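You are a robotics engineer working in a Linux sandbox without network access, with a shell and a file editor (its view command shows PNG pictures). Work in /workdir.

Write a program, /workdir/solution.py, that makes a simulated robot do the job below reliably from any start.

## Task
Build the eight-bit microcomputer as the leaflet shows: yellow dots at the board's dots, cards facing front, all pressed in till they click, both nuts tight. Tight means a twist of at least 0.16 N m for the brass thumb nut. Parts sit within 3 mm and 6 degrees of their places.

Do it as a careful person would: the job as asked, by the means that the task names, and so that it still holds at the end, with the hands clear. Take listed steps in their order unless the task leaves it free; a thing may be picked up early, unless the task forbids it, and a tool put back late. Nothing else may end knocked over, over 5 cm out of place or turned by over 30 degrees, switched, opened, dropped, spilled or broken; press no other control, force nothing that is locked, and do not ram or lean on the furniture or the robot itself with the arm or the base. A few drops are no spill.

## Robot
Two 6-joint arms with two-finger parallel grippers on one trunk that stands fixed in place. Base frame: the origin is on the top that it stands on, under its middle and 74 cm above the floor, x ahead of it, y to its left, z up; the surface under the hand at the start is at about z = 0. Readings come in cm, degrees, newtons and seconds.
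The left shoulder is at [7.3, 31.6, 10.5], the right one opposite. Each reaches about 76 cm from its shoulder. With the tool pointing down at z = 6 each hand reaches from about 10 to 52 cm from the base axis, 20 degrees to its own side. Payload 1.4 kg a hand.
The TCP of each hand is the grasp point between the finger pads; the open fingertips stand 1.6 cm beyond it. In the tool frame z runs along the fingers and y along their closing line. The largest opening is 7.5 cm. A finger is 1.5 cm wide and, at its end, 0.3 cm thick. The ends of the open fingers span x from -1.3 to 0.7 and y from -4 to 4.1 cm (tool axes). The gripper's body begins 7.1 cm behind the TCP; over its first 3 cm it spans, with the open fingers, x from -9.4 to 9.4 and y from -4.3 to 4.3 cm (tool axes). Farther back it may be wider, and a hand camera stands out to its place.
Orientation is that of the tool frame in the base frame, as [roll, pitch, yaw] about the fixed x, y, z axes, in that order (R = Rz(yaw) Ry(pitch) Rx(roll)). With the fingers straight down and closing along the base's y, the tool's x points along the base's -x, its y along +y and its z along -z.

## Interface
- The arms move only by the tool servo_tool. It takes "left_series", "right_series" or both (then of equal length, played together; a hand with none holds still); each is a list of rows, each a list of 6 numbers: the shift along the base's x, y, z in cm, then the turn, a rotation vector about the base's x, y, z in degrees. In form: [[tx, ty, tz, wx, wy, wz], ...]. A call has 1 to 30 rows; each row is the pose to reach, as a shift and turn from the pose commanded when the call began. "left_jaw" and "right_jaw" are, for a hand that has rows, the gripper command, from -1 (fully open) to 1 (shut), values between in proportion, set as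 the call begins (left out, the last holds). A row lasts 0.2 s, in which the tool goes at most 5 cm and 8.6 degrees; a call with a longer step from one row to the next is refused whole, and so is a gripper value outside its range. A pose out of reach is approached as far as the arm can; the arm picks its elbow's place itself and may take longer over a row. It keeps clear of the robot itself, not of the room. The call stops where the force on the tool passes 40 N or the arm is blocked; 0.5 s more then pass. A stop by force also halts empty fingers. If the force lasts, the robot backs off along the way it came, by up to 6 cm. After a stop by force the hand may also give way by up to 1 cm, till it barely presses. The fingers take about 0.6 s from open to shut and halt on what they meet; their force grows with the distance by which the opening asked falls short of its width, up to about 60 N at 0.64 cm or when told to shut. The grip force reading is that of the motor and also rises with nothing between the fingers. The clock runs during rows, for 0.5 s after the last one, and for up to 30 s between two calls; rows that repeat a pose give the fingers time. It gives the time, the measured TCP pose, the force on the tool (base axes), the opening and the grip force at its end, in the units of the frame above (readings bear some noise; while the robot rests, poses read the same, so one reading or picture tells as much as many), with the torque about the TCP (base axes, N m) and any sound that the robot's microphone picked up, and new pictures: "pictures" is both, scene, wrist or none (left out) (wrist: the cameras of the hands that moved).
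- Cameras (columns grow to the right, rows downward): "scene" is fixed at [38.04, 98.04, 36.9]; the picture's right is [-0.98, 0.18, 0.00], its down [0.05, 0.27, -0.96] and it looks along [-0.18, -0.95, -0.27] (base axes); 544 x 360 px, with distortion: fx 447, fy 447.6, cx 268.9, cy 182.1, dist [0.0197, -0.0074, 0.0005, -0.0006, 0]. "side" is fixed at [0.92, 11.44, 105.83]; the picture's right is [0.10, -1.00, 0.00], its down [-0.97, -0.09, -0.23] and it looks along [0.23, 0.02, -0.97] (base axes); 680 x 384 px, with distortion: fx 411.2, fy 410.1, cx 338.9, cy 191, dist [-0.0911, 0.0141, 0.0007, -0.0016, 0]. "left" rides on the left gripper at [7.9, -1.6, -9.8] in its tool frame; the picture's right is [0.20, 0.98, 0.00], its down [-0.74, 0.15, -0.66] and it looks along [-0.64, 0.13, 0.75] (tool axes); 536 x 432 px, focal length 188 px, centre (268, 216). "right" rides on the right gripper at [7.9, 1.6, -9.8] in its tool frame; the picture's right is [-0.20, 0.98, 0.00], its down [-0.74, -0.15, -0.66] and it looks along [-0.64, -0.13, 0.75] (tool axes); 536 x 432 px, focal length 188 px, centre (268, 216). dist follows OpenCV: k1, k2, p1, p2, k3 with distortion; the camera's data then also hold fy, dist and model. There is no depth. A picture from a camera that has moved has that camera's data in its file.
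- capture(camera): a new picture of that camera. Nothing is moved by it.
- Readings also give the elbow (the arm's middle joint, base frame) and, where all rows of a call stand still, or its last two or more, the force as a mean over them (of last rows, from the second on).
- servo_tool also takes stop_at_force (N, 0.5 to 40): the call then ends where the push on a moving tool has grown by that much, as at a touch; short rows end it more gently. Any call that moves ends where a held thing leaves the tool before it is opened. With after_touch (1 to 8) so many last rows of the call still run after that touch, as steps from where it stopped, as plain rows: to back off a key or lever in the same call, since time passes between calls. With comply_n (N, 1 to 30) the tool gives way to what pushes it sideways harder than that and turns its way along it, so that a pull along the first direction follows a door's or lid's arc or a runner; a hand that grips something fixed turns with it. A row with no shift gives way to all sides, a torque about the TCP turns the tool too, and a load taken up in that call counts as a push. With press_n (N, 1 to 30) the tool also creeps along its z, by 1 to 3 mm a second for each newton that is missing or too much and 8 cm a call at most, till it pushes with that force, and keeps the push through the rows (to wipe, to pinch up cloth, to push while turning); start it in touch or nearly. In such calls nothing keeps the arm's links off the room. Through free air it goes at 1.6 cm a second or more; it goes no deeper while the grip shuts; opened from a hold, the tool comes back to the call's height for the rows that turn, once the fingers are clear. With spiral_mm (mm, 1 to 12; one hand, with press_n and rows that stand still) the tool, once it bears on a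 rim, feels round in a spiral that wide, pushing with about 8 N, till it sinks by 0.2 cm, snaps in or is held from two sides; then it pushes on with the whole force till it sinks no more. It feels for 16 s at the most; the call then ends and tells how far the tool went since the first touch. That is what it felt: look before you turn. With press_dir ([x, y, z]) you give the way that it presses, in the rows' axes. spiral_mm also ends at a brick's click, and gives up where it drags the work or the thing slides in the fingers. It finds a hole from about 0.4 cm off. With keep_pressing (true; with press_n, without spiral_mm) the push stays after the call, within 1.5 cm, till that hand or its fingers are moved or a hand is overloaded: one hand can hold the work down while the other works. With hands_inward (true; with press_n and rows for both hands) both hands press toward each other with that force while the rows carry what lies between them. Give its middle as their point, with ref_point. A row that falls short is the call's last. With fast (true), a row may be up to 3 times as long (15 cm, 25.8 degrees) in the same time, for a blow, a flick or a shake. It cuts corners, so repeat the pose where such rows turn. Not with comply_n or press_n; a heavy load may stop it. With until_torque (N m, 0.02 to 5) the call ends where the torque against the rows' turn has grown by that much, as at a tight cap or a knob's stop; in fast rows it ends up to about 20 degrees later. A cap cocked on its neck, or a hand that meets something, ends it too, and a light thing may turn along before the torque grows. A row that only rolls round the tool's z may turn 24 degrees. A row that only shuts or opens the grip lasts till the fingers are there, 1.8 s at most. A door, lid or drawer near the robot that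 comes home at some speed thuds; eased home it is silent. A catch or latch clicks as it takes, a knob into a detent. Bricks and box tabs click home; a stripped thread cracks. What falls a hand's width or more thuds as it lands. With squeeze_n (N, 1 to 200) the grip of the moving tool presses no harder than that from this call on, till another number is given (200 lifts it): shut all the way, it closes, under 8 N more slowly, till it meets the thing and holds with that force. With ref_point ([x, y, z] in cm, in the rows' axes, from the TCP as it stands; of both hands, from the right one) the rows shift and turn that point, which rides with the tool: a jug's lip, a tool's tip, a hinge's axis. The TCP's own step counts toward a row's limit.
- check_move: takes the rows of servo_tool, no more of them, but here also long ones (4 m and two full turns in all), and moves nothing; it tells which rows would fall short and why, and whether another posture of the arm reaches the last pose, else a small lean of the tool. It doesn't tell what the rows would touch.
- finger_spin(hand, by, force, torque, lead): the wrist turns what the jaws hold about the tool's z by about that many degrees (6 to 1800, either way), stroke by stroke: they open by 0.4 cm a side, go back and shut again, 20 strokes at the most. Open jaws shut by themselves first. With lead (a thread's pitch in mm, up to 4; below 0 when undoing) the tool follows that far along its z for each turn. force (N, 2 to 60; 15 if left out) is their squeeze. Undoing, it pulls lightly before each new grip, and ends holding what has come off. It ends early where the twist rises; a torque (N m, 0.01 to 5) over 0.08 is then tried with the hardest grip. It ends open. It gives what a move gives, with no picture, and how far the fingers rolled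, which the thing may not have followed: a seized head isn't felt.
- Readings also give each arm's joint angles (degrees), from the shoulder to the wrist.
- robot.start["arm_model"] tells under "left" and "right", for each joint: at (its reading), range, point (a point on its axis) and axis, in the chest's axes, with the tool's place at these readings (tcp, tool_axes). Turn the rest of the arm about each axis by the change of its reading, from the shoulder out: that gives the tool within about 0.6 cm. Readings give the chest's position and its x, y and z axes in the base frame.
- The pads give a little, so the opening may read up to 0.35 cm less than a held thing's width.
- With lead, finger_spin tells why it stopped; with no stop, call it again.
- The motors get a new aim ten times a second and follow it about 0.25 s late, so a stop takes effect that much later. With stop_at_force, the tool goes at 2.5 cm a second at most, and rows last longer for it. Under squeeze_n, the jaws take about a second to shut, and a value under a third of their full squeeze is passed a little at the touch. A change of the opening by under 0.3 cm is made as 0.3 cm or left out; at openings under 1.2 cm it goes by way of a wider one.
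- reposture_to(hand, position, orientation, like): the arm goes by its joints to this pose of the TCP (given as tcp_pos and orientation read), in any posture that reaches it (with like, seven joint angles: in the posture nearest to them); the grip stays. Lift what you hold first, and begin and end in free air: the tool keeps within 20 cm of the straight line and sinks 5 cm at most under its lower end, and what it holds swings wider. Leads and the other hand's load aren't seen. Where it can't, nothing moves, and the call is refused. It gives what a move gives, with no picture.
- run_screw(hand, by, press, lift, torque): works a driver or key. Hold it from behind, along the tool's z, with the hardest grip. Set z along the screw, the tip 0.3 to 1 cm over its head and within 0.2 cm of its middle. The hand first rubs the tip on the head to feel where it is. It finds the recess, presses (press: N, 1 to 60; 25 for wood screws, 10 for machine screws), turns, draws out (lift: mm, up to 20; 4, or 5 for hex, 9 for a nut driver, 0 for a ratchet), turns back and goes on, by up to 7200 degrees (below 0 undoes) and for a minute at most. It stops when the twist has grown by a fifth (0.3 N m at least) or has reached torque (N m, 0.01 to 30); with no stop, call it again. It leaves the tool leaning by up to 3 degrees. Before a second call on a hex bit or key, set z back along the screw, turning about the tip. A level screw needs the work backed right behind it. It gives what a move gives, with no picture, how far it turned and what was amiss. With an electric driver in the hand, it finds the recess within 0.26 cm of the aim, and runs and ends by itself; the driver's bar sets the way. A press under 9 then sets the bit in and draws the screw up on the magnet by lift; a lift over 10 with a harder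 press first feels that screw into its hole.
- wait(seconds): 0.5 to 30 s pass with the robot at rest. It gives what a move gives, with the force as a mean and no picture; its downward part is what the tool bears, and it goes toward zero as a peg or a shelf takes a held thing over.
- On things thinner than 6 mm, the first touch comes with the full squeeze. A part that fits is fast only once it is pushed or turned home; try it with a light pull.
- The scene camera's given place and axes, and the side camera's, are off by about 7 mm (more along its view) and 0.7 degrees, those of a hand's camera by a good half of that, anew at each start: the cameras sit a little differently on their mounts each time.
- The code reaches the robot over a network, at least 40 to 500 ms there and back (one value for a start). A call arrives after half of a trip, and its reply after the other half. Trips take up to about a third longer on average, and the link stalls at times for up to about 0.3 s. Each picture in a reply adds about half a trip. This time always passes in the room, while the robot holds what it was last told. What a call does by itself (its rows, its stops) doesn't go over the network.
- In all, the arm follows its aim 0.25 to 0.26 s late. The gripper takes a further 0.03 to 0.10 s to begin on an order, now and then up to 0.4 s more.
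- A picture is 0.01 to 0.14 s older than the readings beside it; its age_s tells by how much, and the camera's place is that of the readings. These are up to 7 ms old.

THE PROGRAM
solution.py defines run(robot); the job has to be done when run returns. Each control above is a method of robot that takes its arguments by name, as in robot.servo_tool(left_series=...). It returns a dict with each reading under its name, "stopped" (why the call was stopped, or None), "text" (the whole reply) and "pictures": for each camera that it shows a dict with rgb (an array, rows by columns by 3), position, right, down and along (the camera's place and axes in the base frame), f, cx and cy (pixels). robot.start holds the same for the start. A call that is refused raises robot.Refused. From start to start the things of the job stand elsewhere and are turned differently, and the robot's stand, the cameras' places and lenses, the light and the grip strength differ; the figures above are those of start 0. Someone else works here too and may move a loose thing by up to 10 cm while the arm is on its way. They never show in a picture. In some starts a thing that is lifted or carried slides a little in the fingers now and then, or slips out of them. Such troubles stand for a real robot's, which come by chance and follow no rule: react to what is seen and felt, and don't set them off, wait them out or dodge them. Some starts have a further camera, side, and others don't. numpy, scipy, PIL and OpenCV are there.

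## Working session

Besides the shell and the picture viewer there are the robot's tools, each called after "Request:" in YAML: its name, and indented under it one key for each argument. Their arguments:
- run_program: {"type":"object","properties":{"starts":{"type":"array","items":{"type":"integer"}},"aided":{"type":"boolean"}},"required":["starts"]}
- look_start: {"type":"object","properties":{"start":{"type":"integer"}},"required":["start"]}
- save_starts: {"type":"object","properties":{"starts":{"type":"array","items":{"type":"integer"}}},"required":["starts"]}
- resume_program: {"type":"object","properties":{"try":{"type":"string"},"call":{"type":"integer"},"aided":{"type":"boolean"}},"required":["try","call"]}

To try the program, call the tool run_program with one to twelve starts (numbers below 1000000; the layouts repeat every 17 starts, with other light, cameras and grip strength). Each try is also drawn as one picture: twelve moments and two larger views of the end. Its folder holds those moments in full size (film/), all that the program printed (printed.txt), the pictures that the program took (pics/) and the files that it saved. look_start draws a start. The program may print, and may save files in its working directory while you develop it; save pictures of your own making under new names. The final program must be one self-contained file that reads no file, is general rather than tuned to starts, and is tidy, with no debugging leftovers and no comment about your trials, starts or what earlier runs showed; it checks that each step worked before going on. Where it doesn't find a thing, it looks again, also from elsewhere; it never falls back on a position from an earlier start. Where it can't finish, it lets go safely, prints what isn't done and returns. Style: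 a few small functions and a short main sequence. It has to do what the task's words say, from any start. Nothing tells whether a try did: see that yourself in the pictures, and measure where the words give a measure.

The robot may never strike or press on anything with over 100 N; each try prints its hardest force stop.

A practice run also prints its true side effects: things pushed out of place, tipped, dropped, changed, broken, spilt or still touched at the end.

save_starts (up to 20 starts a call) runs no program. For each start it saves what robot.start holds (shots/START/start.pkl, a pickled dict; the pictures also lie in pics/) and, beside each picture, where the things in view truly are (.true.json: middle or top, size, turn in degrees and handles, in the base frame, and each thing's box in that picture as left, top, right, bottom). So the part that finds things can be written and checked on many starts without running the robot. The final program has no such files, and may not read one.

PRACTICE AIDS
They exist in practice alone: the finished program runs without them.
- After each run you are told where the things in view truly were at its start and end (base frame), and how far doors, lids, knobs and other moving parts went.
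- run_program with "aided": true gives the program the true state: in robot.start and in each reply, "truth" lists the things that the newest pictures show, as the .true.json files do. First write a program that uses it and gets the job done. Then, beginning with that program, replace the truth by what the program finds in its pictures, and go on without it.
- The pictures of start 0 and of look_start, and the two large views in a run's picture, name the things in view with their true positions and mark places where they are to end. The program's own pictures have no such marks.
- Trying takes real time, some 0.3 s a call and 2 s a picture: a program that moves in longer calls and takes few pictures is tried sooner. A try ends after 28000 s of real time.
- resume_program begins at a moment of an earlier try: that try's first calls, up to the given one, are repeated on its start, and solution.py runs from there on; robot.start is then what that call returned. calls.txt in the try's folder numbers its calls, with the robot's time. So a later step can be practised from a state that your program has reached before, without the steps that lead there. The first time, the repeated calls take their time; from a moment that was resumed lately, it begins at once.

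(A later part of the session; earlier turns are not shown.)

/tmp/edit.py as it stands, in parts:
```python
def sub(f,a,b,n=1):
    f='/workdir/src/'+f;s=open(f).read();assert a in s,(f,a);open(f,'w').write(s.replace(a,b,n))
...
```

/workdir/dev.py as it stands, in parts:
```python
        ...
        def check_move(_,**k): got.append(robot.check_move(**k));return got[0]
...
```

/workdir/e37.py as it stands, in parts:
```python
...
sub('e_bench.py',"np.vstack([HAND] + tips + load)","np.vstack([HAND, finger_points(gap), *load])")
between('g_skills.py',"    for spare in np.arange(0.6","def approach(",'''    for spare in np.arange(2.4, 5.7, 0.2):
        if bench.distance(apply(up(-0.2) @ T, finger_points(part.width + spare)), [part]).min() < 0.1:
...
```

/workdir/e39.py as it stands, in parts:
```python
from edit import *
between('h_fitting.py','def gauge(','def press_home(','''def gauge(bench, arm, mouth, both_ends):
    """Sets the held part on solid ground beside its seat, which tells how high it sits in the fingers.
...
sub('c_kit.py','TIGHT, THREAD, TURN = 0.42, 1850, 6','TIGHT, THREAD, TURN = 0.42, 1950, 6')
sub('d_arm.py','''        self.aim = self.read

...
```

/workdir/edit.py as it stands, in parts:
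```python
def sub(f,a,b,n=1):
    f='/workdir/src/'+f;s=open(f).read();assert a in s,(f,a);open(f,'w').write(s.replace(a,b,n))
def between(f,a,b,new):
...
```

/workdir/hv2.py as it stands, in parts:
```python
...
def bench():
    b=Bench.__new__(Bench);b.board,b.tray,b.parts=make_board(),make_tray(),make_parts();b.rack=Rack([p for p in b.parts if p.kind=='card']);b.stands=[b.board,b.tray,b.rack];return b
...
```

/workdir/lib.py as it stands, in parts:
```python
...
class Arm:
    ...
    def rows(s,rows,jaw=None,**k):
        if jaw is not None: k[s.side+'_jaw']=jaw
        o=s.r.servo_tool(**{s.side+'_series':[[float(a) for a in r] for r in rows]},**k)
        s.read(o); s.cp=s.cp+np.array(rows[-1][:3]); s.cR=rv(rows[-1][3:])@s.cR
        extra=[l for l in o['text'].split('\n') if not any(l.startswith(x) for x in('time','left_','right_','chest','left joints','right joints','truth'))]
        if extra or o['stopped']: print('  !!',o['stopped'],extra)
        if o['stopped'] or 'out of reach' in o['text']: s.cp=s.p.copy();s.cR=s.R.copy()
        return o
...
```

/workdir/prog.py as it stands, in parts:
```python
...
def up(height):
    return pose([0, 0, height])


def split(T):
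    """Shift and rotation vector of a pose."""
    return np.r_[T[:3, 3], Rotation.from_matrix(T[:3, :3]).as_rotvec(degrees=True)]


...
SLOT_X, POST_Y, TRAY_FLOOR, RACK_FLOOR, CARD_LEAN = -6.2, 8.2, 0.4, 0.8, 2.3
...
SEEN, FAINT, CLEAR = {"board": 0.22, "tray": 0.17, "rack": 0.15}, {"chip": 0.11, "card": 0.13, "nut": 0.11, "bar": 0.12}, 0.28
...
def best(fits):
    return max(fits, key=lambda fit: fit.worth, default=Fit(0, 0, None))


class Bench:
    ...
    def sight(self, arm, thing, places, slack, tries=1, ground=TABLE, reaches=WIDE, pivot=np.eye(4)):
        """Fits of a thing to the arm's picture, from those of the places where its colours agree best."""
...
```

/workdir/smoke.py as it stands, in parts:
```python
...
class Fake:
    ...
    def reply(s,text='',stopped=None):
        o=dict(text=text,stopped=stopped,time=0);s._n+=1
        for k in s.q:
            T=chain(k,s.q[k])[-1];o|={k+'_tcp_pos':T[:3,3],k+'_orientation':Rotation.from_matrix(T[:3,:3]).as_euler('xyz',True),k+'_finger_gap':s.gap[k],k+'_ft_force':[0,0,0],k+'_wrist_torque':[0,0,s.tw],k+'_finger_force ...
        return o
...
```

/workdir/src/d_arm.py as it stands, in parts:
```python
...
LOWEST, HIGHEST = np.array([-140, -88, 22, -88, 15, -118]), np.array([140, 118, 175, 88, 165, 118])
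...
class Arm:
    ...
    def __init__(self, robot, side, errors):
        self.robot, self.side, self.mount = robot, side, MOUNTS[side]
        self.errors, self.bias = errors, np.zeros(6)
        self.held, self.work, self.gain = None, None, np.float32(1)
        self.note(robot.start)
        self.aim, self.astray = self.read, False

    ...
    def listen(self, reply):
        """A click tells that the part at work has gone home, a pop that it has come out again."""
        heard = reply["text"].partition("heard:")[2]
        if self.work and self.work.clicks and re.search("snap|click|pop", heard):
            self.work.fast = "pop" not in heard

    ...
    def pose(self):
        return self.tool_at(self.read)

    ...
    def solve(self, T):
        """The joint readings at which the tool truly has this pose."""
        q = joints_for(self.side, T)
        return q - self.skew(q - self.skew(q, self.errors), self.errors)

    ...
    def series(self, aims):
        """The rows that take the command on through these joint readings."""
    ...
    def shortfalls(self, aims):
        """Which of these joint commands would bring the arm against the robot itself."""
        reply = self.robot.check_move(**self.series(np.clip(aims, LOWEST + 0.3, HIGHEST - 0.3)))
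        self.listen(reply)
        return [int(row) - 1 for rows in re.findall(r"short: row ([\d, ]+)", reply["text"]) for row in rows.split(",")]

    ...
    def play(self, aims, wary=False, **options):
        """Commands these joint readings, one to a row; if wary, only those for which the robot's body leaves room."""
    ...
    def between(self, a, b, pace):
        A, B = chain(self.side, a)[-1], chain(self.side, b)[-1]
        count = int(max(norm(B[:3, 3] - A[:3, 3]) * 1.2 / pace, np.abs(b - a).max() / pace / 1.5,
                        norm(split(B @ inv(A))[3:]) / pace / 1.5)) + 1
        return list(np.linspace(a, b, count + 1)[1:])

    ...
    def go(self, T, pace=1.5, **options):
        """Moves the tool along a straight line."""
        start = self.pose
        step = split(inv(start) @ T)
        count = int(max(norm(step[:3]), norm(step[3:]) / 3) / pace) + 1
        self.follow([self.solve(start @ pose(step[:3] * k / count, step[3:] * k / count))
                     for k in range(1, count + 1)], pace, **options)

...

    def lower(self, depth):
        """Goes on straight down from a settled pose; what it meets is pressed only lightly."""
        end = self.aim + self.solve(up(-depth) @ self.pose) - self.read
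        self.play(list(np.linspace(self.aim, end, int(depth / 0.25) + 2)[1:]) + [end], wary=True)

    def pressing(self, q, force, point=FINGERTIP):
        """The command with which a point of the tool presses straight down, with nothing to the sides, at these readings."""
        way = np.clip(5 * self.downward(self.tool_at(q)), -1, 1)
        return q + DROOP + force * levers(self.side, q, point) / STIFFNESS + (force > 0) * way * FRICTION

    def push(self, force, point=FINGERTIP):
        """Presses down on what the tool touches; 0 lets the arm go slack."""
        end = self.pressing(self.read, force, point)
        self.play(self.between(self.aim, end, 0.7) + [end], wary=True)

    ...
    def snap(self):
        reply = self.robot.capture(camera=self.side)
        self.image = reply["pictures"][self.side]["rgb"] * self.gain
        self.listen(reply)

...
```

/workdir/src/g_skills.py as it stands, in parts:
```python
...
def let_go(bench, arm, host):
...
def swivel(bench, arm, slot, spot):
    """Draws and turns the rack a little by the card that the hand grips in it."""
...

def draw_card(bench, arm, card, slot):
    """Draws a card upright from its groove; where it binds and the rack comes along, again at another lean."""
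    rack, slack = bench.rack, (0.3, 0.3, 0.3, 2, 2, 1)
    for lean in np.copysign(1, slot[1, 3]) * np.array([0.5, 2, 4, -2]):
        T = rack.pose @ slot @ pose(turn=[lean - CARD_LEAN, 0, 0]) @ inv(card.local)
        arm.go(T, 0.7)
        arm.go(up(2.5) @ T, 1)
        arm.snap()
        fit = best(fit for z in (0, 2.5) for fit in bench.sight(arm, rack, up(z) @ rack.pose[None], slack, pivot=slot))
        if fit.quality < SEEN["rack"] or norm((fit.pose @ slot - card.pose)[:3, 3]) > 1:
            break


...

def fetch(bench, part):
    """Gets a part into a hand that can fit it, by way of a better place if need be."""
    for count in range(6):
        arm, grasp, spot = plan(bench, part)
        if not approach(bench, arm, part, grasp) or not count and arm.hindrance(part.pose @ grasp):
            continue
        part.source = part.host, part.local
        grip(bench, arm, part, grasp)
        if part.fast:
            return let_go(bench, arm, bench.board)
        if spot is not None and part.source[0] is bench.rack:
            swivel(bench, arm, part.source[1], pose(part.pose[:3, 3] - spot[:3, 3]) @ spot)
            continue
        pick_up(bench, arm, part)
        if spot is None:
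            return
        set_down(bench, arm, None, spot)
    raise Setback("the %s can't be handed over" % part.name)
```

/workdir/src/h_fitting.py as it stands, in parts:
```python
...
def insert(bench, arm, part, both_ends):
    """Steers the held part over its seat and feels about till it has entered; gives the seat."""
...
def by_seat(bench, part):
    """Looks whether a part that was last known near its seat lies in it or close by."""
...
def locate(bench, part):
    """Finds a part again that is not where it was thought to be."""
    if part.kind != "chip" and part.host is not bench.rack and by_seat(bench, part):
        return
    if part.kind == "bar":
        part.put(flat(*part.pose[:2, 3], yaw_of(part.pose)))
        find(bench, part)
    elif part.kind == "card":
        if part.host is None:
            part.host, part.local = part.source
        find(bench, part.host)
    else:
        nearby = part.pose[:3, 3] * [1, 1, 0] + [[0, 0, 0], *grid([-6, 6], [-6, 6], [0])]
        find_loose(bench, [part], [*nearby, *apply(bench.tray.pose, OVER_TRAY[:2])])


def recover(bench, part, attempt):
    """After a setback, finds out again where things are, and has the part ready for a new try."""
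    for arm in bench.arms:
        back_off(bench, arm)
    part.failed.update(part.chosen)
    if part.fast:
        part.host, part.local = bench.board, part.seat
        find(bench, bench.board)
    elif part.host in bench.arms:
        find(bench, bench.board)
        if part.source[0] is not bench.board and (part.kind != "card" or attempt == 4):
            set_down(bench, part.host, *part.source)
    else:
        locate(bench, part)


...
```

```bash
cd /workdir; cat > /tmp/e2.py <<'EOF'
import sys; sys.path.insert(0,'/workdir')
from edit import *
sub('d_arm.py','''        reply = self.robot.check_move(**self.series(np.clip(aims, LOWEST + 0.3, HIGHEST - 0.3)))
        self.listen(reply)
        return [int(row) - 1 for rows in re.findall(r"short: row ([\\d, ]+)", reply["text"]) for row in rows.split(",")]''',
'''        text = self.robot.check_move(**self.series(np.clip(aims, LOWEST + 0.3, HIGHEST - 0.3)))["text"]
        return [int(row) - 1 for rows in re.findall(r"short: row ([\\d, ]+)", text) for row in rows.split(",")]''')
between('d_arm.py','    def lower(self','    def pressing(','''    def lower(self, depth):
        """Goes on straight down from a settled pose; what it meets is pressed only lightly.

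        How hard the robot's body lets it press there is checked beforehand, since a check is deaf to clicks.
        """
        touch = self.solve(up(0.3 - depth) @ self.pose)
        self.strength = 3 * min(self.shortfalls([self.pressing(touch, force) for force in range(5, 42, 3)]), default=99)
        end = self.aim + self.solve(up(-depth) @ self.pose) - self.read
        self.play(list(np.linspace(self.aim, end, int(depth / 0.25) + 2)[1:]) + [end], wary=True)

''')
sub('d_arm.py','''        end = self.pressing(self.read, force, point)
        self.play(self.between(self.aim, end, 0.7) + [end], wary=True)''','''        end = self.pressing(self.read, min(force, self.strength), point)
        self.play(self.between(self.aim, end, 0.7) + [end])''')
sub('d_arm.py','self.errors, self.bias = errors, np.zeros(6)','self.errors, self.bias, self.strength = errors, np.zeros(6), 0')
between('g_skills.py','def draw_card(','def fetch(','''def came_along(bench, arm, part, height):
    """Whether the stand from which a part has just been lifted by that height has risen with it."""
    (stand, place), slack = part.source, (0.3, 0.3, 0.3, 2, 2, 1)
    arm.snap()
    fit = best(fit for z in (0, height) for fit in bench.sight(arm, stand, up(z) @ stand.pose[None], slack, pivot=place))
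    return fit.quality > SEEN[stand.name] and norm((fit.pose @ place - part.pose)[:3, 3]) < 0.4 * height


def draw_card(bench, arm, card, slot):
    """Draws a card upright from its groove; where it binds and the rack comes along, again at another lean."""
    for lean in np.copysign(1, slot[1, 3]) * np.array([0.5, 2, 4, -2]):
        T = bench.rack.pose @ slot @ pose(turn=[lean - CARD_LEAN, 0, 0]) @ inv(card.local)
        arm.go(T, 0.7)
        arm.go(up(2.5) @ T, 1)
        if not came_along(bench, arm, card, 2.5):
            break


def pick_up(bench, arm, part):
    """Lifts a gripped part; one that won't come out of its seat is fast."""
    (host, place), start = part.source, arm.pose
    if host is bench.rack:
        return draw_card(bench, arm, part, place)
    seated = host is bench.board and norm((place - part.seat)[:2, 3]) < 0.4
    try:
        arm.go(up(1.5) @ start, 1)
    except Slip:
        part.fast |= seated
        raise
    if seated and part.clicks and came_along(bench, arm, part, 1.5):
        part.fast = True
        arm.go(start, 0.7)


''')
sub('g_skills.py','''        if part.fast:
            return let_go(bench, arm, bench.board)
        if spot is not None and part.source[0] is bench.rack:
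            swivel(bench, arm, part.source[1], pose(part.pose[:3, 3] - spot[:3, 3]) @ spot)
            continue
        pick_up(bench, arm, part)
        if spot is None:''','''        if spot is not None and part.source[0] is bench.rack:
            swivel(bench, arm, part.source[1], pose(part.pose[:3, 3] - spot[:3, 3]) @ spot)
            continue
        if not part.fast:
            pick_up(bench, arm, part)
        if part.fast:
            return let_go(bench, arm, bench.board)
        if spot is None:''')
sub('h_fitting.py','''    if part.kind != "chip" and part.host is not bench.rack and by_seat(bench, part):''','''    if (part.kind != "chip" or np.allclose(part.local, part.seat)) and part.host is not bench.rack and by_seat(bench, part):''')
EOF
python /tmp/e2.py && ./build.sh; for r in 205:818 211:1284 219:827 218:2568; do d=040_start${r%%:*}; n=${r##*:}; echo "== $d $n"; grep -B14 -A12 "\[$n\] SETBACK" runs/$d/log.txt | cut -c1-170; done
```

```text
== 040_start205 818
[788]     see board  w 0.30 q 0.42  [-0.26  0.14  0.16  0.2   0.31  0.13]
[788]     held w 0.30 q 0.42 moved 0.00 rel [ 0.37  0.08  1.49 -0.31] true [ 0.41  0.1   1.3  -1.    1.  ]
[802]    settle 14 [-0.04  0.02 -0.12] [ 0.1  0.  -0. ] bias [-0.04 -0.41  0.45  0.16 -0.07 -0.11]
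[803]     see board  w 0.28 q 0.39  [-0.04  0.02 -0.1  -0.05  0.17 -0.05]
[803]     held w 0.28 q 0.39 moved 0.00 rel [ 0.   -0.07  1.06  0.06] true [ 0.12 -0.01  1.    0.    1.  ]
[807]    push 10 [-0.2  0.1 10.6] [-0.13 -0.17 -0.19]
[808]     see board  w 0.28 q 0.39  [ 0.25 -0.11 -0.07 -0.18 -0.43  0.02]
[808]     held w 0.28 q 0.39 moved 0.00 rel [ 0.01 -0.05  0.59 -0.04] true [ 0.12 -0.01  0.5   0.    1.  ]
[808]   landed [0.  0.  0.8] miss [ 0.01 -0.05 -0.21] true [ 0.12 -0.01  0.5   0.    1.  ]
[810]    push 10 [-2.3  1.7 11.6] [-0.02 -0.02 -0.04]
[812]    push 13 [-0.6  2.3 14.2] [-0.04 -0.02 -0.04]
[814]    push 16 [-1.8  3.  17.2] [ 0.01  0.01 -0.05]
[816]    push 19 [-0.3  0.8 19.9] [ 0.01 -0.   -0.09]
[818]   !! stopped in row 2 (left hand): the force on the tool passed its limit at 40 N (the readings are from after the stop); the commanded pose is now the measured one
[818] SETBACK the left arm was stopped in row 2 (left hand): the force on the tool passed its limit at 40 N (the readings are from after the stop); the commanded pose is 
[818]  recover
[825]   confirm board ['0.28/0.43', '0.28/0.43', '0.28/0.43', '0.28/0.43', '0.28/0.43'] [ 28.88   2.63   0.07  -0.51   0.58 -92.05]
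[825]     see board  w 0.33 q 0.43 1 [-0.02  0.01  0.    0.05  0.01 -0.04]
[825] FIT red card real 1246 cpu 107
[825] FIT yellow card real 1246 cpu 107
[826]    hindrance left [  7.54 -40.01 144.61  69.05  79.34 109.17] 18 left hand would fall short: row 10, 16 (row 10: the arm would meet the robot's body; short by 1.0 c
[828]  plan yellow card left tilt 20 [ 51.31   0.72 121.8   73.64  97.75 -25.71] None 4.4s
[830]    opening +2.8
[832]     see rack  w 0.31 q 0.35 3 [ 0.17 -0.01  0.07  1.14 -0.5  -0.01]
[833]  grip
[835]     see rack  w 0.29 q 0.34  [ 0.01  0.04 -0.03  0.09  0.1  -0.02]
[837]    settle 2 [ 0.01  0.18 -0.16] [-0.01  0.18 -0.08] bias [0. 0. 0. 0. 0. 0.]
== 040_start211 1284
[1260]    push 19 [-1.9  0.1 21.8] [-0.01  0.   -0.03]
[1262]    push 22 [-2.   0.6 24. ] [ 0.   -0.03 -0.14]
[1264]   !! None ['heard: snap']
[1264]    push 25 [-1.2  0.4 25.3] [-0.03 -0.03 -0.48]
[1268]    opening +1.2
[1270] FIT black card real 1660 cpu 122
[1272]  plan black card left tilt 10 [ 78.85   7.9  109.43  66.99  95.17 -42.31] None 0.5s
[1274]    opening +2.8
[1276]     see rack  w 0.38 q 0.35 3 [ 0.05  0.16  0.46  0.86 -3.36  0.14]
[1277]  grip
[1279]     see rack  w 0.23 q 0.15  [-0.17 -0.06 -0.2  -0.38 -0.04  0.05]
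[1281]    settle 2 [-0.03 -0.01 -0.09] [ 0.23 -0.04 -0.01] bias [-0.03 -0.45  0.48 -0.07  0.13 -0.13]
[1283]    settle 2 [ 0.04 -0.03  0.13] [ 0.1  -0.23 -0.01] bias [-0.03 -0.45  0.48 -0.07  0.13 -0.13]
[1284]     see rack NOT w 0.23 q 0.14  [ 0.  0.  0. -0.  0. -0.]
[1284] SETBACK the black card is not where it should be
[1284]  recover
[1288]  locate
[1290]   confirm rack ['0.39/0.43', '0.39/0.43', '0.40/0.43', '0.39/0.42', '0.39/0.43'] [ 18.04  55.09   0.34  -1.71  -0.23 -60.04]
[1290]     see rack  w 0.48 q 0.47 1 [-0.03  0.04 -0.02  0.05  0.11 -0.  ]
[1290] FIT black card real 1676 cpu 123
[1292]  plan black card left tilt 10 [ 51.89 -16.44 131.58  57.4   80.67 110.85] None 0.9s
[1294]    opening +2.8
[1296]     see rack  w 0.37 q 0.30 3 [-0.42  0.14 -0.36 -0.02  1.19  0.22]
[1297]  grip
[1299]     see rack  w 0.35 q 0.30  [0.02 0.05 0.03 0.06 0.03 0.26]
[1301]    settle 2 [ 0.01  0.12 -0.18] [ 0.27 -0.26 -0.11] bias [0. 0. 0. 0. 0. 0.]
[1309]    settle 8 [ 0.02 -0.1  -0.02] [-0.09  0.08  0.03] bias [-0.05 -0.71  0.29 -0.03 -0.04 -0.23]
== 040_start219 827
[806]    hindrance left [-91.87  41.54  68.31  65.5   85.3   92.75] inf left hand would fall short: row 7, 8, 9, 10, 11, 14, 15, 16 (row 7: the arm would meet the robot's
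[807]    hindrance left [-77.08  48.33  56.35  72.44  95.27 -72.4 ] 36 left hand would fall short: row 10, 11, 14, 15 (row 10: the arm would meet the robot's body; short 
[808]    hindrance left [-80.84  44.5   61.4   68.5   85.57 -76.17] 45 left hand would fall short: row 10, 11, 14, 15, 16 (row 10: the arm would meet the robot's body; sh
[809]    hindrance left [-85.82  43.18  63.24  70.68 100.29  98.93] inf left hand would fall short: row 7, 8, 9, 10, 11, 14, 15, 16 (row 7: the arm would meet the robot's
[810]    hindrance left [-93.81  41.69  69.36  64.44  80.27  90.81] inf left hand would fall short: row 7, 8, 9, 10, 11, 14, 15, 16 (row 7: the arm would meet the robot's
[813]    hindrance right [ 58.77 -23.06 143.68  59.85  99.33  68.29] 18 right hand would fall short: row 11, 16 (row 11: the arm would meet the robot's body; short by 1.4
[815]  plan relay left tilt 10 [-75.34  50.79  53.19  74.98  99.97 -70.43] None 11.2s
[817]    opening +2.8
[819]     see tray  w 0.39 q 0.45 3 [ 0.05  0.26 -0.2   1.1  -0.07  0.1 ]
[819]     see relay  w 0.33 q 0.55 [0.   0.01 0.   0.87]
[819]  grip
[821]     see tray  w 0.36 q 0.50  [ 0.01 -0.31  0.05  0.02  0.06  0.21]
[821]     see relay  w 0.32 q 0.51 [-0.01  0.01 -0.   -1.55]
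[823]    settle 2 [ 0.17  0.06 -0.18] [-0.13 -0.17 -0.17] bias [-0.04 -0.39  0.34  0.14 -0.06 -0.35]
[827] SETBACK something is in the left arm's way
[827]  recover
[829]   !! None ["left hand out of reach, approached as far as the arm can: row 3 (row 3: the arm would meet the robot's body; short by 0.6 cm and 2.0 degrees)"]
[832]  locate
[833]   !! None ["left hand out of reach, approached as far as the arm can: row 1 (row 1: the arm would meet the robot's body; short by 2.5 cm and 2.0 degrees)"]
[834]   !! None ['left hand out of reach, approached as far as the arm can: row 20 (row 20: joint 6 at its end (1 is at the shoulder); short by 1.7 cm and 1.0 degrees)']
[838]     see tray  w 0.68 q 0.47 3 [-0.13 -0.03 -0.11 -0.68 -0.68 -0.44]
[838]   found relay tray [ -3.76   9.74   0.41 179.98]
[838] FIT relay real 1202 cpu 109
[841]    hindrance left [-87.82  42.66  65.1   68.8   94.93  97.99] inf left hand would fall short: row 3, 4, 5, 6, 7, 8, 9, 10, 11, 12, 13, 14, 15, 16 (row 3: the arm wo
[842]    hindrance left [-91.82  41.69  68.6   65.28  84.92  93.98] inf left hand would fall short: row 3, 4, 5, 6, 7, 8, 9, 10, 11, 12, 13, 14, 15, 16 (row 3: the arm wo
[843]    hindrance left [-80.85  45.14  60.68  68.73  85.16 -75.01] inf left hand would fall short: row 2, 3, 4, 5, 6, 7, 8, 9, 10, 11, 12, 13, 14, 15, 16 (row 2: the arm
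[844]    hindrance left [-85.8   43.7   62.8   71.1   99.86 100.12] inf left hand would fall short: row 3, 4, 5, 6, 7, 8, 9, 10, 11, 12, 13, 14, 15, 16 (row 3: the arm wo
== 040_start218 2568
[2534]     see board  w 0.13 q 0.31  [-0.03  0.07 -0.    0.22  0.01  0.02]
[2536]    grip 2.2 51.9
[2539]    turn 0.11 [ 0.65  1.32 -0.91  0.49  0.76  1.35] 2.2
[2545]   stroke False 2115
[2547]    settle 2 [ 0.07  0.03 -0.02] [ 0.1  -0.05 -0.43] bias [-0.02 -0.65  1.23 -0.36  0.07 -0.17]
[2548]     see board  w 0.13 q 0.33  [ 0.03 -0.06 -0.02 -0.21 -0.   -0.04]
[2550]    grip 2.23 52.2
[2552]   !! stopped in row 12 (right hand): the torque grew by the amount asked; the commanded pose is now the measured one []
[2552]    turn -0.03 [0. 0. 0. 0. 0. 0.] 2.23
[2553]    turn 0.57 [ 0.74  1.6  -2.09  1.28  1.68  4.13] 2.23
[2559]   stroke True 2223
[2565]    settle 6 [-0.01 -0.04 -0.1 ] [ 0.01 -0.06  0.23] bias [-0.02 -0.3   0.91 -0.12  0.12 -0.03]
[2566]     see board  w 0.13 q 0.34  [-0.01  0.01  0.02  0.01 -0.05  0.15]
[2568]    grip 0.0 35.7
[2568] SETBACK the front nut is not on its stud
[2568]  recover
[2573]  locate
[2576]     see board  w 0.27 q 0.42 3 [-0.05 -0.15 -0.05 -0.21 -0.14 -0.36]
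[2576]     see front nut  w 0.42 q 0.52 [-0.08  0.08 -0.32 -0.  ]
[2576]   by_seat True [-0.08  0.08  0.08  0.    0.   -0.  ]
[2576] FIT front nut real 4257 cpu 244
[2576]  tighten
[2579]    hindrance left [-46.74  47.4   41.06  77.72  63.9  -59.63] 18 every row is in reach
[2580]    hindrance left [-46.74  47.4   41.06  77.72  63.9  -59.63] 18 every row is in reach
[2581]    hindrance left [-48.74  47.97  41.1   79.12  57.51 -67.38] 18 every row is in reach
[2582]    hindrance left [-48.74  47.97  41.1   79.12  57.51 -67.38] 18 every row is in reach
[2583]    hindrance right [ 35.92  40.83  50.    81.02  75.51 -68.99] 18 every row is in reach
```

```bash
cd /workdir; sed -n '/^\[8[4-9][0-9]\]/p' runs/040_start219/log.txt | grep -v "hindrance" | cut -c1-170 | head -30; echo; sed -n '/FIT back nut/,/FIT front nut/p' runs/040_start219/log.txt | grep -E "plan|landed|SETBACK|height|grip|found|gauge|started" | cut -c1-170 | head -50; for f in runs/040_*/log.txt; do echo $f $(grep -c landed $f) $(grep -c stroke\  $f) $(grep END $f); done
```

```text
[860]  plan relay right tilt 10 [ 58.13 -23.5  144.48  59.01  99.53  68.81] None 26.4s
[862]    opening +2.8
[864]     see tray  w 0.47 q 0.35 3 [ 0.34 -0.27  0.08 -0.2  -0.03  0.17]
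[864]     see relay  w 0.40 q 0.64 [-0.04 -0.22 -0.   -1.11]
[879]  plan relay right tilt 10 [ 58.61 -22.86 143.96  58.93  99.81  70.33] None 11.8s
[881]    opening +2.8
[883]     see tray  w 0.51 q 0.42 3 [-0.02  0.03  0.    0.02  0.03 -0.02]
[883]     see relay  w 0.39 q 0.63 [-0.    0.    0.   -0.22]
[883]  grip
[885]     see tray  w 0.48 q 0.42  [-0.   -0.08 -0.06 -0.23  0.36  0.13]
[885]     see relay  w 0.37 q 0.56 [-0.01 -0.04 -0.   -0.85]
[887]    settle 2 [ 0.    0.04 -0.05] [ 0.46  0.31 -0.18] bias [0. 0. 0. 0. 0. 0.]
[889]    settle 2 [-0.04  0.02 -0.05] [ 0.46  0.31 -0.18] bias [0. 0. 0. 0. 0. 0.]
[890]     see tray  w 0.38 q 0.33  [-0.01 -0.04 -0.07  0.19  0.06 -0.13]
[890]     see relay  w 0.31 q 0.55 [-0.   -0.05 -0.   -0.2 ]
[893]    grip 1.95 26.2
[894]  insert
[897]     see board  w 0.46 q 0.54 3 [ 0.12  0.04  0.1   0.03 -0.11  0.05]
[897]     held w 0.19 q 0.55 moved 0.09 rel [ 0.02  0.23  2.75 -0.37] true [0.01 0.24 2.73 0.   1.  ]
[897]  gauge

[1457]  plan back nut left tilt 5 [-61.7   47.58  57.89  71.32  95.22  94.02] None 1.7s
[1462]  grip
[1468]   height -0.11
[1490]    grip 2.27 54.5
[1495]  gauge
[1510]   landed [ 0.  -2.8  0. ] miss [-0.06  0.07 -0.1 ] true [-0.08 -2.78  0.   60.    0.  ]
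[1513]   height 0.10
[1527]   landed [0.  0.  0.8] miss [-0.47  0.01 -0.17] true [ 0.06  0.01  0.6  60.    1.  ]
[1530]  gauge
[1547]   landed [ 0.  -2.8  0. ] miss [-0.05  0.09 -0.  ] true [-0.02 -2.65  0.   60.    0.  ]
[1550]   height 0.00
[1564]   landed [0.  0.  0.8] miss [-0.12 -0.05  0.  ] true [-0.13 -0.06  0.8  60.    1.  ]
[1588]   landed [ 0.2 -0.   0.8] miss [ 0.   -0.02  0.01] true [ 0.29 -0.03  0.8  60.    0.  ]
[1603]   landed [-0.2  0.   0.8] miss [-0.06 -0.05 -0.01] true [-0.22 -0.09  0.8  60.    1.  ]
[1633]   landed [0.  0.2 0.8] miss [-0.16  0.04  0.  ] true [-0.12  0.26  0.8  60.    0.  ]
[1653]   landed [-0.  -0.2  0.8] miss [-0.09  0.01  0.  ] true [-0.06 -0.25  0.8  60.    0.  ]
[1681]   landed [ 0.4 -0.   0.8] miss [0.   0.02 0.01] true [ 0.48  0.03  0.8  60.    0.  ]
[1717]   landed [-0.4  0.   0.8] miss [-0.17  0.05  0.  ] true [-0.47  0.04  0.8  60.    1.  ]
[1720] SETBACK the back nut does not enter
[1742]  plan back nut left tilt 5 [-55.4   49.02  55.33  71.91  84.87 -79.59] None 1.9s
[1746]  grip
[1752]   height -0.12
[1776]    grip 2.28 54.2
[1780]  gauge
[1793]   landed [ 0.  -2.8  0. ] miss [-0.08 -0.    0.05] true [-0.08 -2.78  0.   30.    1.  ]
[1796]   height -0.05
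[1812]   landed [0.  0.  0.8] miss [-0.13  0.02 -0.02] true [-0.16  0.04  0.8  30.    1.  ]
[1825]   landed [0.2 0.2 0.8] miss [-0.07  0.03 -0.01] true [ 0.1   0.23  0.8  30.    1.  ]
[1847]   landed [-0.2 -0.2  0.8] miss [-0.1   0.1  -0.01] true [-0.32 -0.12  0.8  30.    2.  ]
[1875]   landed [ 0.2 -0.2  0.8] miss [-0.    0.04 -0.01] true [ 0.22 -0.15  0.8  30.    1.  ]
[1892]   landed [-0.2  0.2  0.8] miss [-0.02  0.04 -0.01] true [-0.22  0.23  0.8  30.    1.  ]
[1910]   landed [0.6 0.  0.8] miss [-0.04 -0.    0.  ] true [ 0.6  -0.03  0.8  30.    1.  ]
[1936]   landed [-0.6 -0.   0.8] miss [ 0.04  0.05 -0.02] true [-0.57  0.01  0.8  30.    1.  ]
[1960]   landed [0.  0.  0.8] miss [ 0.02  0.05 -0.33] true [ 0.06  0.01  0.5  30.    0.  ]
[1971]   started 135 [ 3.  -3.3  3.9] 0.06 dz 0.07
[1998]    grip 2.27 53.9
[2014]    grip 2.27 54.0
[2030]    grip 2.23 54.3
[2050]    grip 2.23 54.0
[2066]    grip 2.26 53.8
[2082]    grip 2.27 54.0
[2098]    grip 2.27 53.7
[2114]    grip 2.23 54.1
[2132]    grip 2.24 53.5
[2148]    grip 2.26 53.7
[2164]    grip 2.25 54.0
runs/040_start205/log.txt 30 22 [1795] END real 3117 cpu 170
runs/040_start208/log.txt 0 0 [360] END real 995 cpu 194
runs/040_start209/log.txt 32 26 [1797] END real 2903 cpu 170
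runs/040_start210/log.txt 30 22 [1846] END real 3083 cpu 174
runs/040_start211/log.txt 35 22 [2225] END real 3338 cpu 184
runs/040_start214/log.txt 30 22 [1788] END real 2825 cpu 166
runs/040_start218/log.txt 32 28 [2649] END real 4319 cpu 247
runs/040_start219/log.txt 47 22 [2487] END real 3644 cpu 242
runs/040_start220/log.txt 34 22 [1935] END real 3069 cpu 184
runs/040_start227/log.txt 30 22 [2027] END real 3053 cpu 168
runs/040_start228/log.txt 12 0 [939] END real 1528 cpu 176
runs/040_start237/log.txt 32 24 [1868] END real 3159 cpu 203
```

```bash
cd /workdir; python - <<'EOF'
import glob,re,numpy as np
def arr(s): return np.array([float(x) for x in s.split()])
rows=[]
for f in sorted(glob.glob('runs/03[3-9]_*/log.txt')+glob.glob('runs/040_*/log.txt')):
    part=None;seq=[]
    for l in open(f):
        m=re.search(r'FIT (.*?) real',l)
        if m:
            if len(seq)>1: rows.append((f[5:-8],part,seq))
            part=m.group(1);seq=[]
        m=re.search(r'landed \[(.*?)\] miss \[(.*?)\] true \[(.*?)\]',l)
        if m:
            T,mi,tr=map(arr,m.groups())
            if abs(T[0])in(0.5,1.2) or abs(T[1])>2 or ('bar' in part and abs(abs(T[0])-.6)<.01): continue
            seq.append((T[:2],mi,tr[:3]))
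for f,p,seq in rows:
    print(f,p,len(seq),' | '.join('aim %.2f %.2f miss %.2f %.2f %.2f true %.2f %.2f'%(*a,*m,*t[:2]) for a,m,t in seq[:3]))
EOF
```

```text
033_start123 bar 4 aim 0.00 0.00 miss -0.00 0.04 0.00 true -0.00 0.36 | aim 0.00 0.00 miss 0.05 -0.02 0.00 true 0.10 0.35 | aim -0.00 0.22 miss -0.06 -0.02 0.01 true -0.08 0.57
033_start125 second memory chip 2 aim 0.00 0.00 miss 0.03 -0.12 0.01 true 0.00 -0.20 | aim 0.00 0.00 miss 0.02 -0.14 -0.23 true 0.00 -0.10
033_start126 blue card 2 aim 0.00 0.00 miss 0.07 0.04 -0.01 true 0.35 0.12 | aim 0.00 0.00 miss -0.26 -0.06 -0.26 true 0.11 -0.03
033_start127 relay 2 aim 0.00 0.00 miss -0.07 0.16 0.01 true -0.00 0.30 | aim 0.00 0.00 miss -0.04 -0.05 -0.22 true -0.00 0.10
033_start128 window chip 6 aim 0.00 0.00 miss 0.01 -0.02 -0.06 true 0.07 0.05 | aim 0.00 0.00 miss 0.00 0.00 -0.06 true 0.07 0.05 | aim 0.00 0.13 miss -0.09 0.08 0.06 true -0.02 0.35
033_start128 bar 2 aim 0.00 0.00 miss -0.04 -0.04 -0.17 true 0.00 0.11 | aim 0.00 0.00 miss -0.12 -0.10 -0.72 true -0.00 0.01
033_start129 relay 8 aim 0.00 0.00 miss -0.06 -0.02 0.25 true -0.08 0.34 | aim 0.00 0.00 miss -0.01 -0.03 0.25 true 0.01 0.23 | aim -0.00 0.13 miss 0.01 -0.02 0.25 true 0.12 0.43
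033_start129 relay 2 aim -0.13 0.13 miss -0.01 0.08 0.02 true -0.08 0.34 | aim 0.13 -0.13 miss -0.12 0.04 -0.20 true -0.00 0.03
033_start129 back nut 2 aim 0.00 0.00 miss -0.12 -0.06 0.00 true -0.29 -0.15 | aim 0.00 0.00 miss 0.08 0.02 -0.32 true 0.02 -0.07
033_start131 processor 4 aim 0.00 0.00 miss 0.01 0.12 0.10 true 0.03 0.21 | aim 0.00 0.00 miss -0.02 0.10 0.09 true -0.07 0.22 | aim -0.00 0.13 miss -0.05 0.07 0.09 true -0.05 0.32
033_start132 bar 7 aim 0.00 0.00 miss 0.03 0.25 0.08 true 0.08 -0.39 | aim 0.00 0.00 miss -0.01 0.38 -0.11 true 0.09 -0.29 | aim -0.00 0.22 miss -0.05 0.34 -0.23 true -0.01 -0.08
033_start133 first memory chip 8 aim 0.00 0.00 miss -0.06 -0.02 -0.04 true -0.03 -0.03 | aim 0.00 0.00 miss -0.04 -0.02 -0.04 true -0.03 -0.03 | aim 0.00 -0.13 miss -0.01 0.13 -0.06 true -0.03 -0.03
033_start133 first memory chip 7 aim 0.13 -0.13 miss 0.03 -0.07 0.00 true 0.15 -0.16 | aim -0.13 0.13 miss 0.05 0.04 0.00 true -0.09 0.19 | aim -0.13 -0.13 miss -0.01 -0.04 0.01 true -0.17 -0.20
033_start135 processor 2 aim 0.00 0.00 miss -0.05 0.08 0.10 true -0.03 0.17 | aim 0.00 0.00 miss -0.02 -0.04 -0.14 true -0.00 -0.03
033_start135 timer 4 aim 0.00 0.00 miss -0.05 0.15 0.02 true -0.09 0.20 | aim 0.00 0.00 miss -0.04 0.14 0.02 true -0.09 0.20 | aim -0.00 0.13 miss -0.01 0.04 0.02 true 0.01 0.21
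034_start138 processor 8 aim 0.00 0.00 miss -0.02 0.02 -0.02 true -0.10 0.10 | aim 0.00 0.00 miss 0.04 0.14 0.01 true 0.00 0.20 | aim -0.00 0.13 miss -0.00 0.05 0.00 true -0.10 0.30
034_start138 processor 2 aim -0.13 0.13 miss -0.04 0.02 0.03 true -0.30 0.20 | aim 0.13 -0.13 miss -0.14 0.11 -0.20 true -0.10 0.10
034_start139 timer 2 aim 0.00 0.00 miss 0.02 -0.01 -0.05 true 0.03 0.11 | aim 0.00 0.00 miss -0.03 -0.01 -0.08 true 0.03 0.11
034_start144 relay 4 aim 0.00 0.00 miss -0.06 -0.23 0.05 true -0.10 0.10 | aim 0.00 0.00 miss 0.04 0.06 0.25 true 0.10 0.30 | aim 0.00 0.13 miss 0.01 0.09 0.00 true -0.00 0.30
034_start144 black card 2 aim 0.00 0.00 miss 0.05 0.06 -0.03 true 0.30 0.10 | aim 0.00 0.00 miss -0.22 -0.02 -0.22 true 0.10 0.00
034_start145 second memory chip 2 aim 0.00 0.00 miss -0.13 0.10 0.07 true -0.16 0.25 | aim 0.00 0.00 miss 0.01 -0.07 -0.09 true 0.04 0.05
034_start145 timer 2 aim 0.00 0.00 miss -0.04 0.10 0.09 true -0.03 0.25 | aim 0.00 0.00 miss -0.03 -0.06 -0.21 true -0.03 0.05
034_start145 black card 4 aim 0.00 0.00 miss 0.06 0.05 -0.04 true 0.31 0.10 | aim 0.00 0.00 miss 0.09 0.03 -0.04 true 0.41 0.00 | aim 0.22 0.00 miss -0.11 0.08 -0.04 true 0.41 0.10
034_start149 processor 4 aim 0.00 0.00 miss 0.02 -0.14 -0.04 true 0.02 0.00 | aim 0.00 0.00 miss 0.02 0.05 0.11 true 0.02 0.10 | aim -0.00 0.13 miss -0.03 -0.08 0.10 true 0.02 0.10
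034_start149 back nut 2 aim 0.00 0.00 miss -0.00 -0.14 -0.05 true 0.08 -0.18 | aim 0.00 0.00 miss 0.01 0.06 -0.36 true -0.02 0.02
035_start154 timer 2 aim 0.00 0.00 miss -0.07 0.08 0.02 true -0.01 0.26 | aim 0.00 0.00 miss -0.03 -0.03 -0.21 true 0.00 0.06
035_start162 processor 4 aim 0.00 0.00 miss 0.02 -0.08 -0.06 true 0.01 0.10 | aim 0.00 0.00 miss -0.04 0.08 0.14 true -0.09 0.20 | aim 0.00 0.13 miss -0.01 0.03 0.14 true 0.01 0.30
035_start163 window chip 2 aim 0.00 0.00 miss -0.02 0.13 -0.01 true 0.02 0.14 | aim 0.00 0.00 miss -0.00 0.02 -0.25 true 0.01 0.04
035_start164 back nut 2 aim 0.00 0.00 miss 0.02 -0.12 0.01 true -0.05 -0.19 | aim 0.00 0.00 miss 0.04 0.07 -0.32 true 0.05 0.05
035_start165 relay 2 aim 0.00 0.00 miss -0.08 0.15 0.02 true -0.04 0.22 | aim 0.00 0.00 miss -0.04 -0.08 -0.22 true 0.02 0.01
035_start165 black card 2 aim 0.00 0.00 miss 0.12 0.04 -0.04 true 0.29 -0.07 | aim 0.00 0.00 miss -0.08 -0.01 -0.19 true 0.19 -0.05
035_start165 bar 8 aim 0.00 0.00 miss -0.09 0.20 -0.06 true -0.03 -0.62 | aim 0.00 0.00 miss -0.21 0.07 -0.04 true -0.17 -0.80 | aim 0.00 0.22 miss -0.06 0.05 -0.09 true -0.01 -0.52
035_start168 second memory chip 4 aim 0.00 0.00 miss 0.13 0.02 0.14 true 0.03 0.10 | aim 0.00 0.00 miss -0.06 0.02 0.13 true -0.06 0.07 | aim 0.00 0.13 miss -0.02 0.00 0.12 true -0.09 0.16
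035_start168 window chip 8 aim 0.00 0.00 miss -0.10 0.13 0.02 true -0.11 0.15 | aim 0.00 0.00 miss 0.06 -0.03 -0.03 true 0.05 -0.00 | aim 0.00 0.13 miss -0.03 0.09 0.03 true -0.14 0.25
035_start168 relay 2 aim 0.00 0.00 miss 0.02 0.10 0.03 true -0.01 0.14 | aim 0.00 0.00 miss -0.05 -0.07 -0.20 true -0.08 0.01
038_start173 bar 2 aim 0.00 0.00 miss 0.01 -0.02 -0.20 true 0.10 0.04 | aim 0.00 0.00 miss -0.03 -0.01 -0.71 true 0.00 0.02
038_start174 timer 2 aim 0.00 0.00 miss -0.04 0.13 0.02 true -0.03 0.22 | aim 0.00 0.00 miss -0.05 -0.03 -0.20 true -0.04 0.12
038_start175 bar 4 aim 0.00 0.00 miss -0.05 -0.02 -0.01 true -0.09 0.42 | aim 0.00 0.00 miss -0.04 0.03 -0.02 true -0.09 0.42 | aim 0.00 0.22 miss -0.03 0.00 -0.02 true -0.08 0.62
038_start176 back nut 2 aim 0.00 0.00 miss -0.06 -0.04 0.02 true -0.10 -0.10 | aim 0.00 0.00 miss 0.05 0.05 -0.32 true 0.00 0.00
038_start178 relay 2 aim 0.00 0.00 miss 0.15 -0.05 -0.01 true 0.20 0.00 | aim 0.00 0.00 miss -0.00 -0.02 -0.24 true 0.10 0.10
038_start178 bar 4 aim 0.00 0.00 miss -0.00 0.02 -0.01 true 0.00 0.50 | aim 0.00 0.00 miss 0.04 -0.02 -0.01 true 0.00 0.50 | aim -0.00 0.22 miss 0.00 0.10 -0.02 true 0.00 0.80
038_start179 first memory chip 2 aim 0.00 0.00 miss -0.02 0.11 0.07 true 0.04 0.15 | aim 0.00 0.00 miss -0.02 -0.01 -0.19 true 0.04 0.05
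038_start179 second memory chip 2 aim 0.00 0.00 miss -0.02 0.05 0.09 true 0.04 0.15 | aim 0.00 0.00 miss 0.00 -0.08 -0.12 true 0.04 0.05
038_start182 bar 7 aim 0.00 0.00 miss -0.10 -0.02 0.00 true -0.11 -0.50 | aim 0.00 0.00 miss -0.06 0.06 0.02 true -0.09 -0.41 | aim -0.00 0.22 miss -0.06 0.12 -0.07 true -0.04 -0.11
038_start183 first memory chip 2 aim 0.00 0.00 miss -0.09 -0.04 -0.01 true -0.03 -0.20 | aim 0.00 0.00 miss 0.01 0.18 -0.34 true -0.02 -0.00
038_start184 black card 2 aim 0.00 0.00 miss 0.12 0.00 -0.10 true -0.11 0.01 | aim 0.00 0.00 miss 0.09 0.03 -0.12 true -0.11 0.01
038_start186 processor 8 aim 0.00 0.00 miss -0.02 -0.09 -0.05 true -0.00 -0.03 | aim 0.00 0.00 miss 0.04 0.05 0.14 true 0.08 0.08 | aim 0.00 0.13 miss -0.01 0.02 0.12 true -0.03 0.17
038_start186 blue card 2 aim 0.00 0.00 miss 0.14 -0.14 -0.02 true 0.25 -0.03 | aim 0.00 0.00 miss -0.03 0.02 -0.13 true 0.13 0.06
039_start188 bar 4 aim 0.00 0.00 miss -0.02 0.09 -0.01 true 0.07 0.48 | aim 0.00 0.00 miss -0.04 0.03 0.00 true -0.03 0.37 | aim -0.00 0.22 miss -0.07 -0.01 -0.00 true -0.04 0.57
039_start189 first memory chip 2 aim 0.00 0.00 miss 0.01 0.14 0.00 true 0.00 0.20 | aim 0.00 0.00 miss -0.02 0.02 -0.23 true -0.10 0.10
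039_start189 relay 4 aim 0.00 0.00 miss 0.02 -0.08 0.24 true 0.10 0.30 | aim 0.00 0.00 miss -0.03 0.16 0.40 true 0.00 0.50 | aim 0.00 0.13 miss -0.02 -0.02 -0.00 true 0.00 0.20
039_start189 bar 3 aim 0.00 0.00 miss 0.01 0.31 -0.22 true 0.00 -0.10 | aim 0.00 0.00 miss 0.03 0.11 0.10 true 0.00 -0.30 | aim -0.00 0.22 miss -0.05 0.09 -0.61 true 0.00 -0.10
039_start194 timer 2 aim 0.00 0.00 miss 0.10 -0.10 -0.02 true 0.03 0.01 | aim 0.00 0.00 miss 0.02 -0.01 -0.27 true 0.05 0.11
039_start194 clock 2 aim 0.00 0.00 miss 0.01 -0.00 -0.22 true 0.16 0.06 | aim 0.00 0.00 miss 0.00 0.00 -0.22 true 0.16 0.06
039_start199 window chip 2 aim 0.00 0.00 miss 0.00 0.09 0.01 true 0.05 0.19 | aim 0.00 0.00 miss -0.05 -0.02 -0.22 true 0.03 0.09
039_start200 processor 4 aim 0.00 0.00 miss -0.03 0.15 0.13 true 0.03 0.20 | aim 0.00 0.00 miss 0.02 0.08 0.13 true 0.03 0.20 | aim 0.00 0.13 miss 0.01 0.01 0.13 true 0.03 0.20
039_start201 relay 2 aim 0.00 0.00 miss -0.01 0.00 0.00 true -0.00 -0.09 | aim 0.00 0.00 miss 0.02 0.04 -0.23 true 0.02 0.01
039_start203 back nut 4 aim 0.00 0.00 miss -0.05 0.01 -0.02 true -0.10 0.00 | aim 0.00 0.00 miss 0.01 -0.10 0.01 true -0.09 -0.10 | aim -0.19 -0.05 miss 0.01 -0.00 0.02 true -0.19 -0.11
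040_start209 timer 2 aim 0.00 0.00 miss -0.04 0.06 -0.00 true -0.05 0.09 | aim 0.00 0.00 miss 0.02 -0.00 -0.24 true -0.06 -0.01
040_start211 window chip 2 aim 0.00 0.00 miss 0.09 -0.08 0.00 true 0.03 -0.09 | aim 0.00 0.00 miss 0.02 -0.01 -0.22 true 0.06 0.01
040_start211 bar 3 aim 0.00 0.00 miss 0.07 0.10 0.00 true 0.18 0.26 | aim 0.00 0.00 miss 0.05 -0.05 0.15 true 0.16 0.17 | aim -0.00 -0.22 miss -0.05 0.03 -0.67 true 0.04 0.09
040_start218 bar 3 aim 0.00 0.00 miss 0.12 -0.04 -0.03 true 0.12 0.16 | aim 0.00 0.00 miss 0.07 0.03 -0.04 true 0.12 0.16 | aim 0.00 -0.22 miss 0.00 0.05 -0.78 true 0.08 -0.03
040_start219 back nut 8 aim 0.00 0.00 miss -0.47 0.01 -0.17 true 0.06 0.01 | aim 0.00 0.00 miss -0.12 -0.05 0.00 true -0.13 -0.06 | aim 0.20 -0.00 miss 0.00 -0.02 0.01 true 0.29 -0.03
040_start219 back nut 8 aim 0.00 0.00 miss -0.13 0.02 -0.02 true -0.16 0.04 | aim 0.20 0.20 miss -0.07 0.03 -0.01 true 0.10 0.23 | aim -0.20 -0.20 miss -0.10 0.10 -0.01 true -0.32 -0.12
040_start220 bar 3 aim 0.00 0.00 miss 0.07 -0.14 -0.14 true 0.13 0.06 | aim 0.00 0.00 miss 0.05 -0.11 -0.13 true 0.12 0.16 | aim 0.00 -0.22 miss 0.00 -0.02 -0.61 true 0.05 -0.06
040_start237 second memory chip 2 aim 0.00 0.00 miss 0.03 0.10 0.06 true 0.06 0.16 | aim 0.00 0.00 miss -0.03 -0.03 -0.20 true -0.03 0.04
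040_start237 timer 2 aim 0.00 0.00 miss 0.06 0.15 0.04 true 0.01 0.21 | aim 0.00 0.00 miss -0.01 -0.01 -0.20 true 0.03 0.01
```

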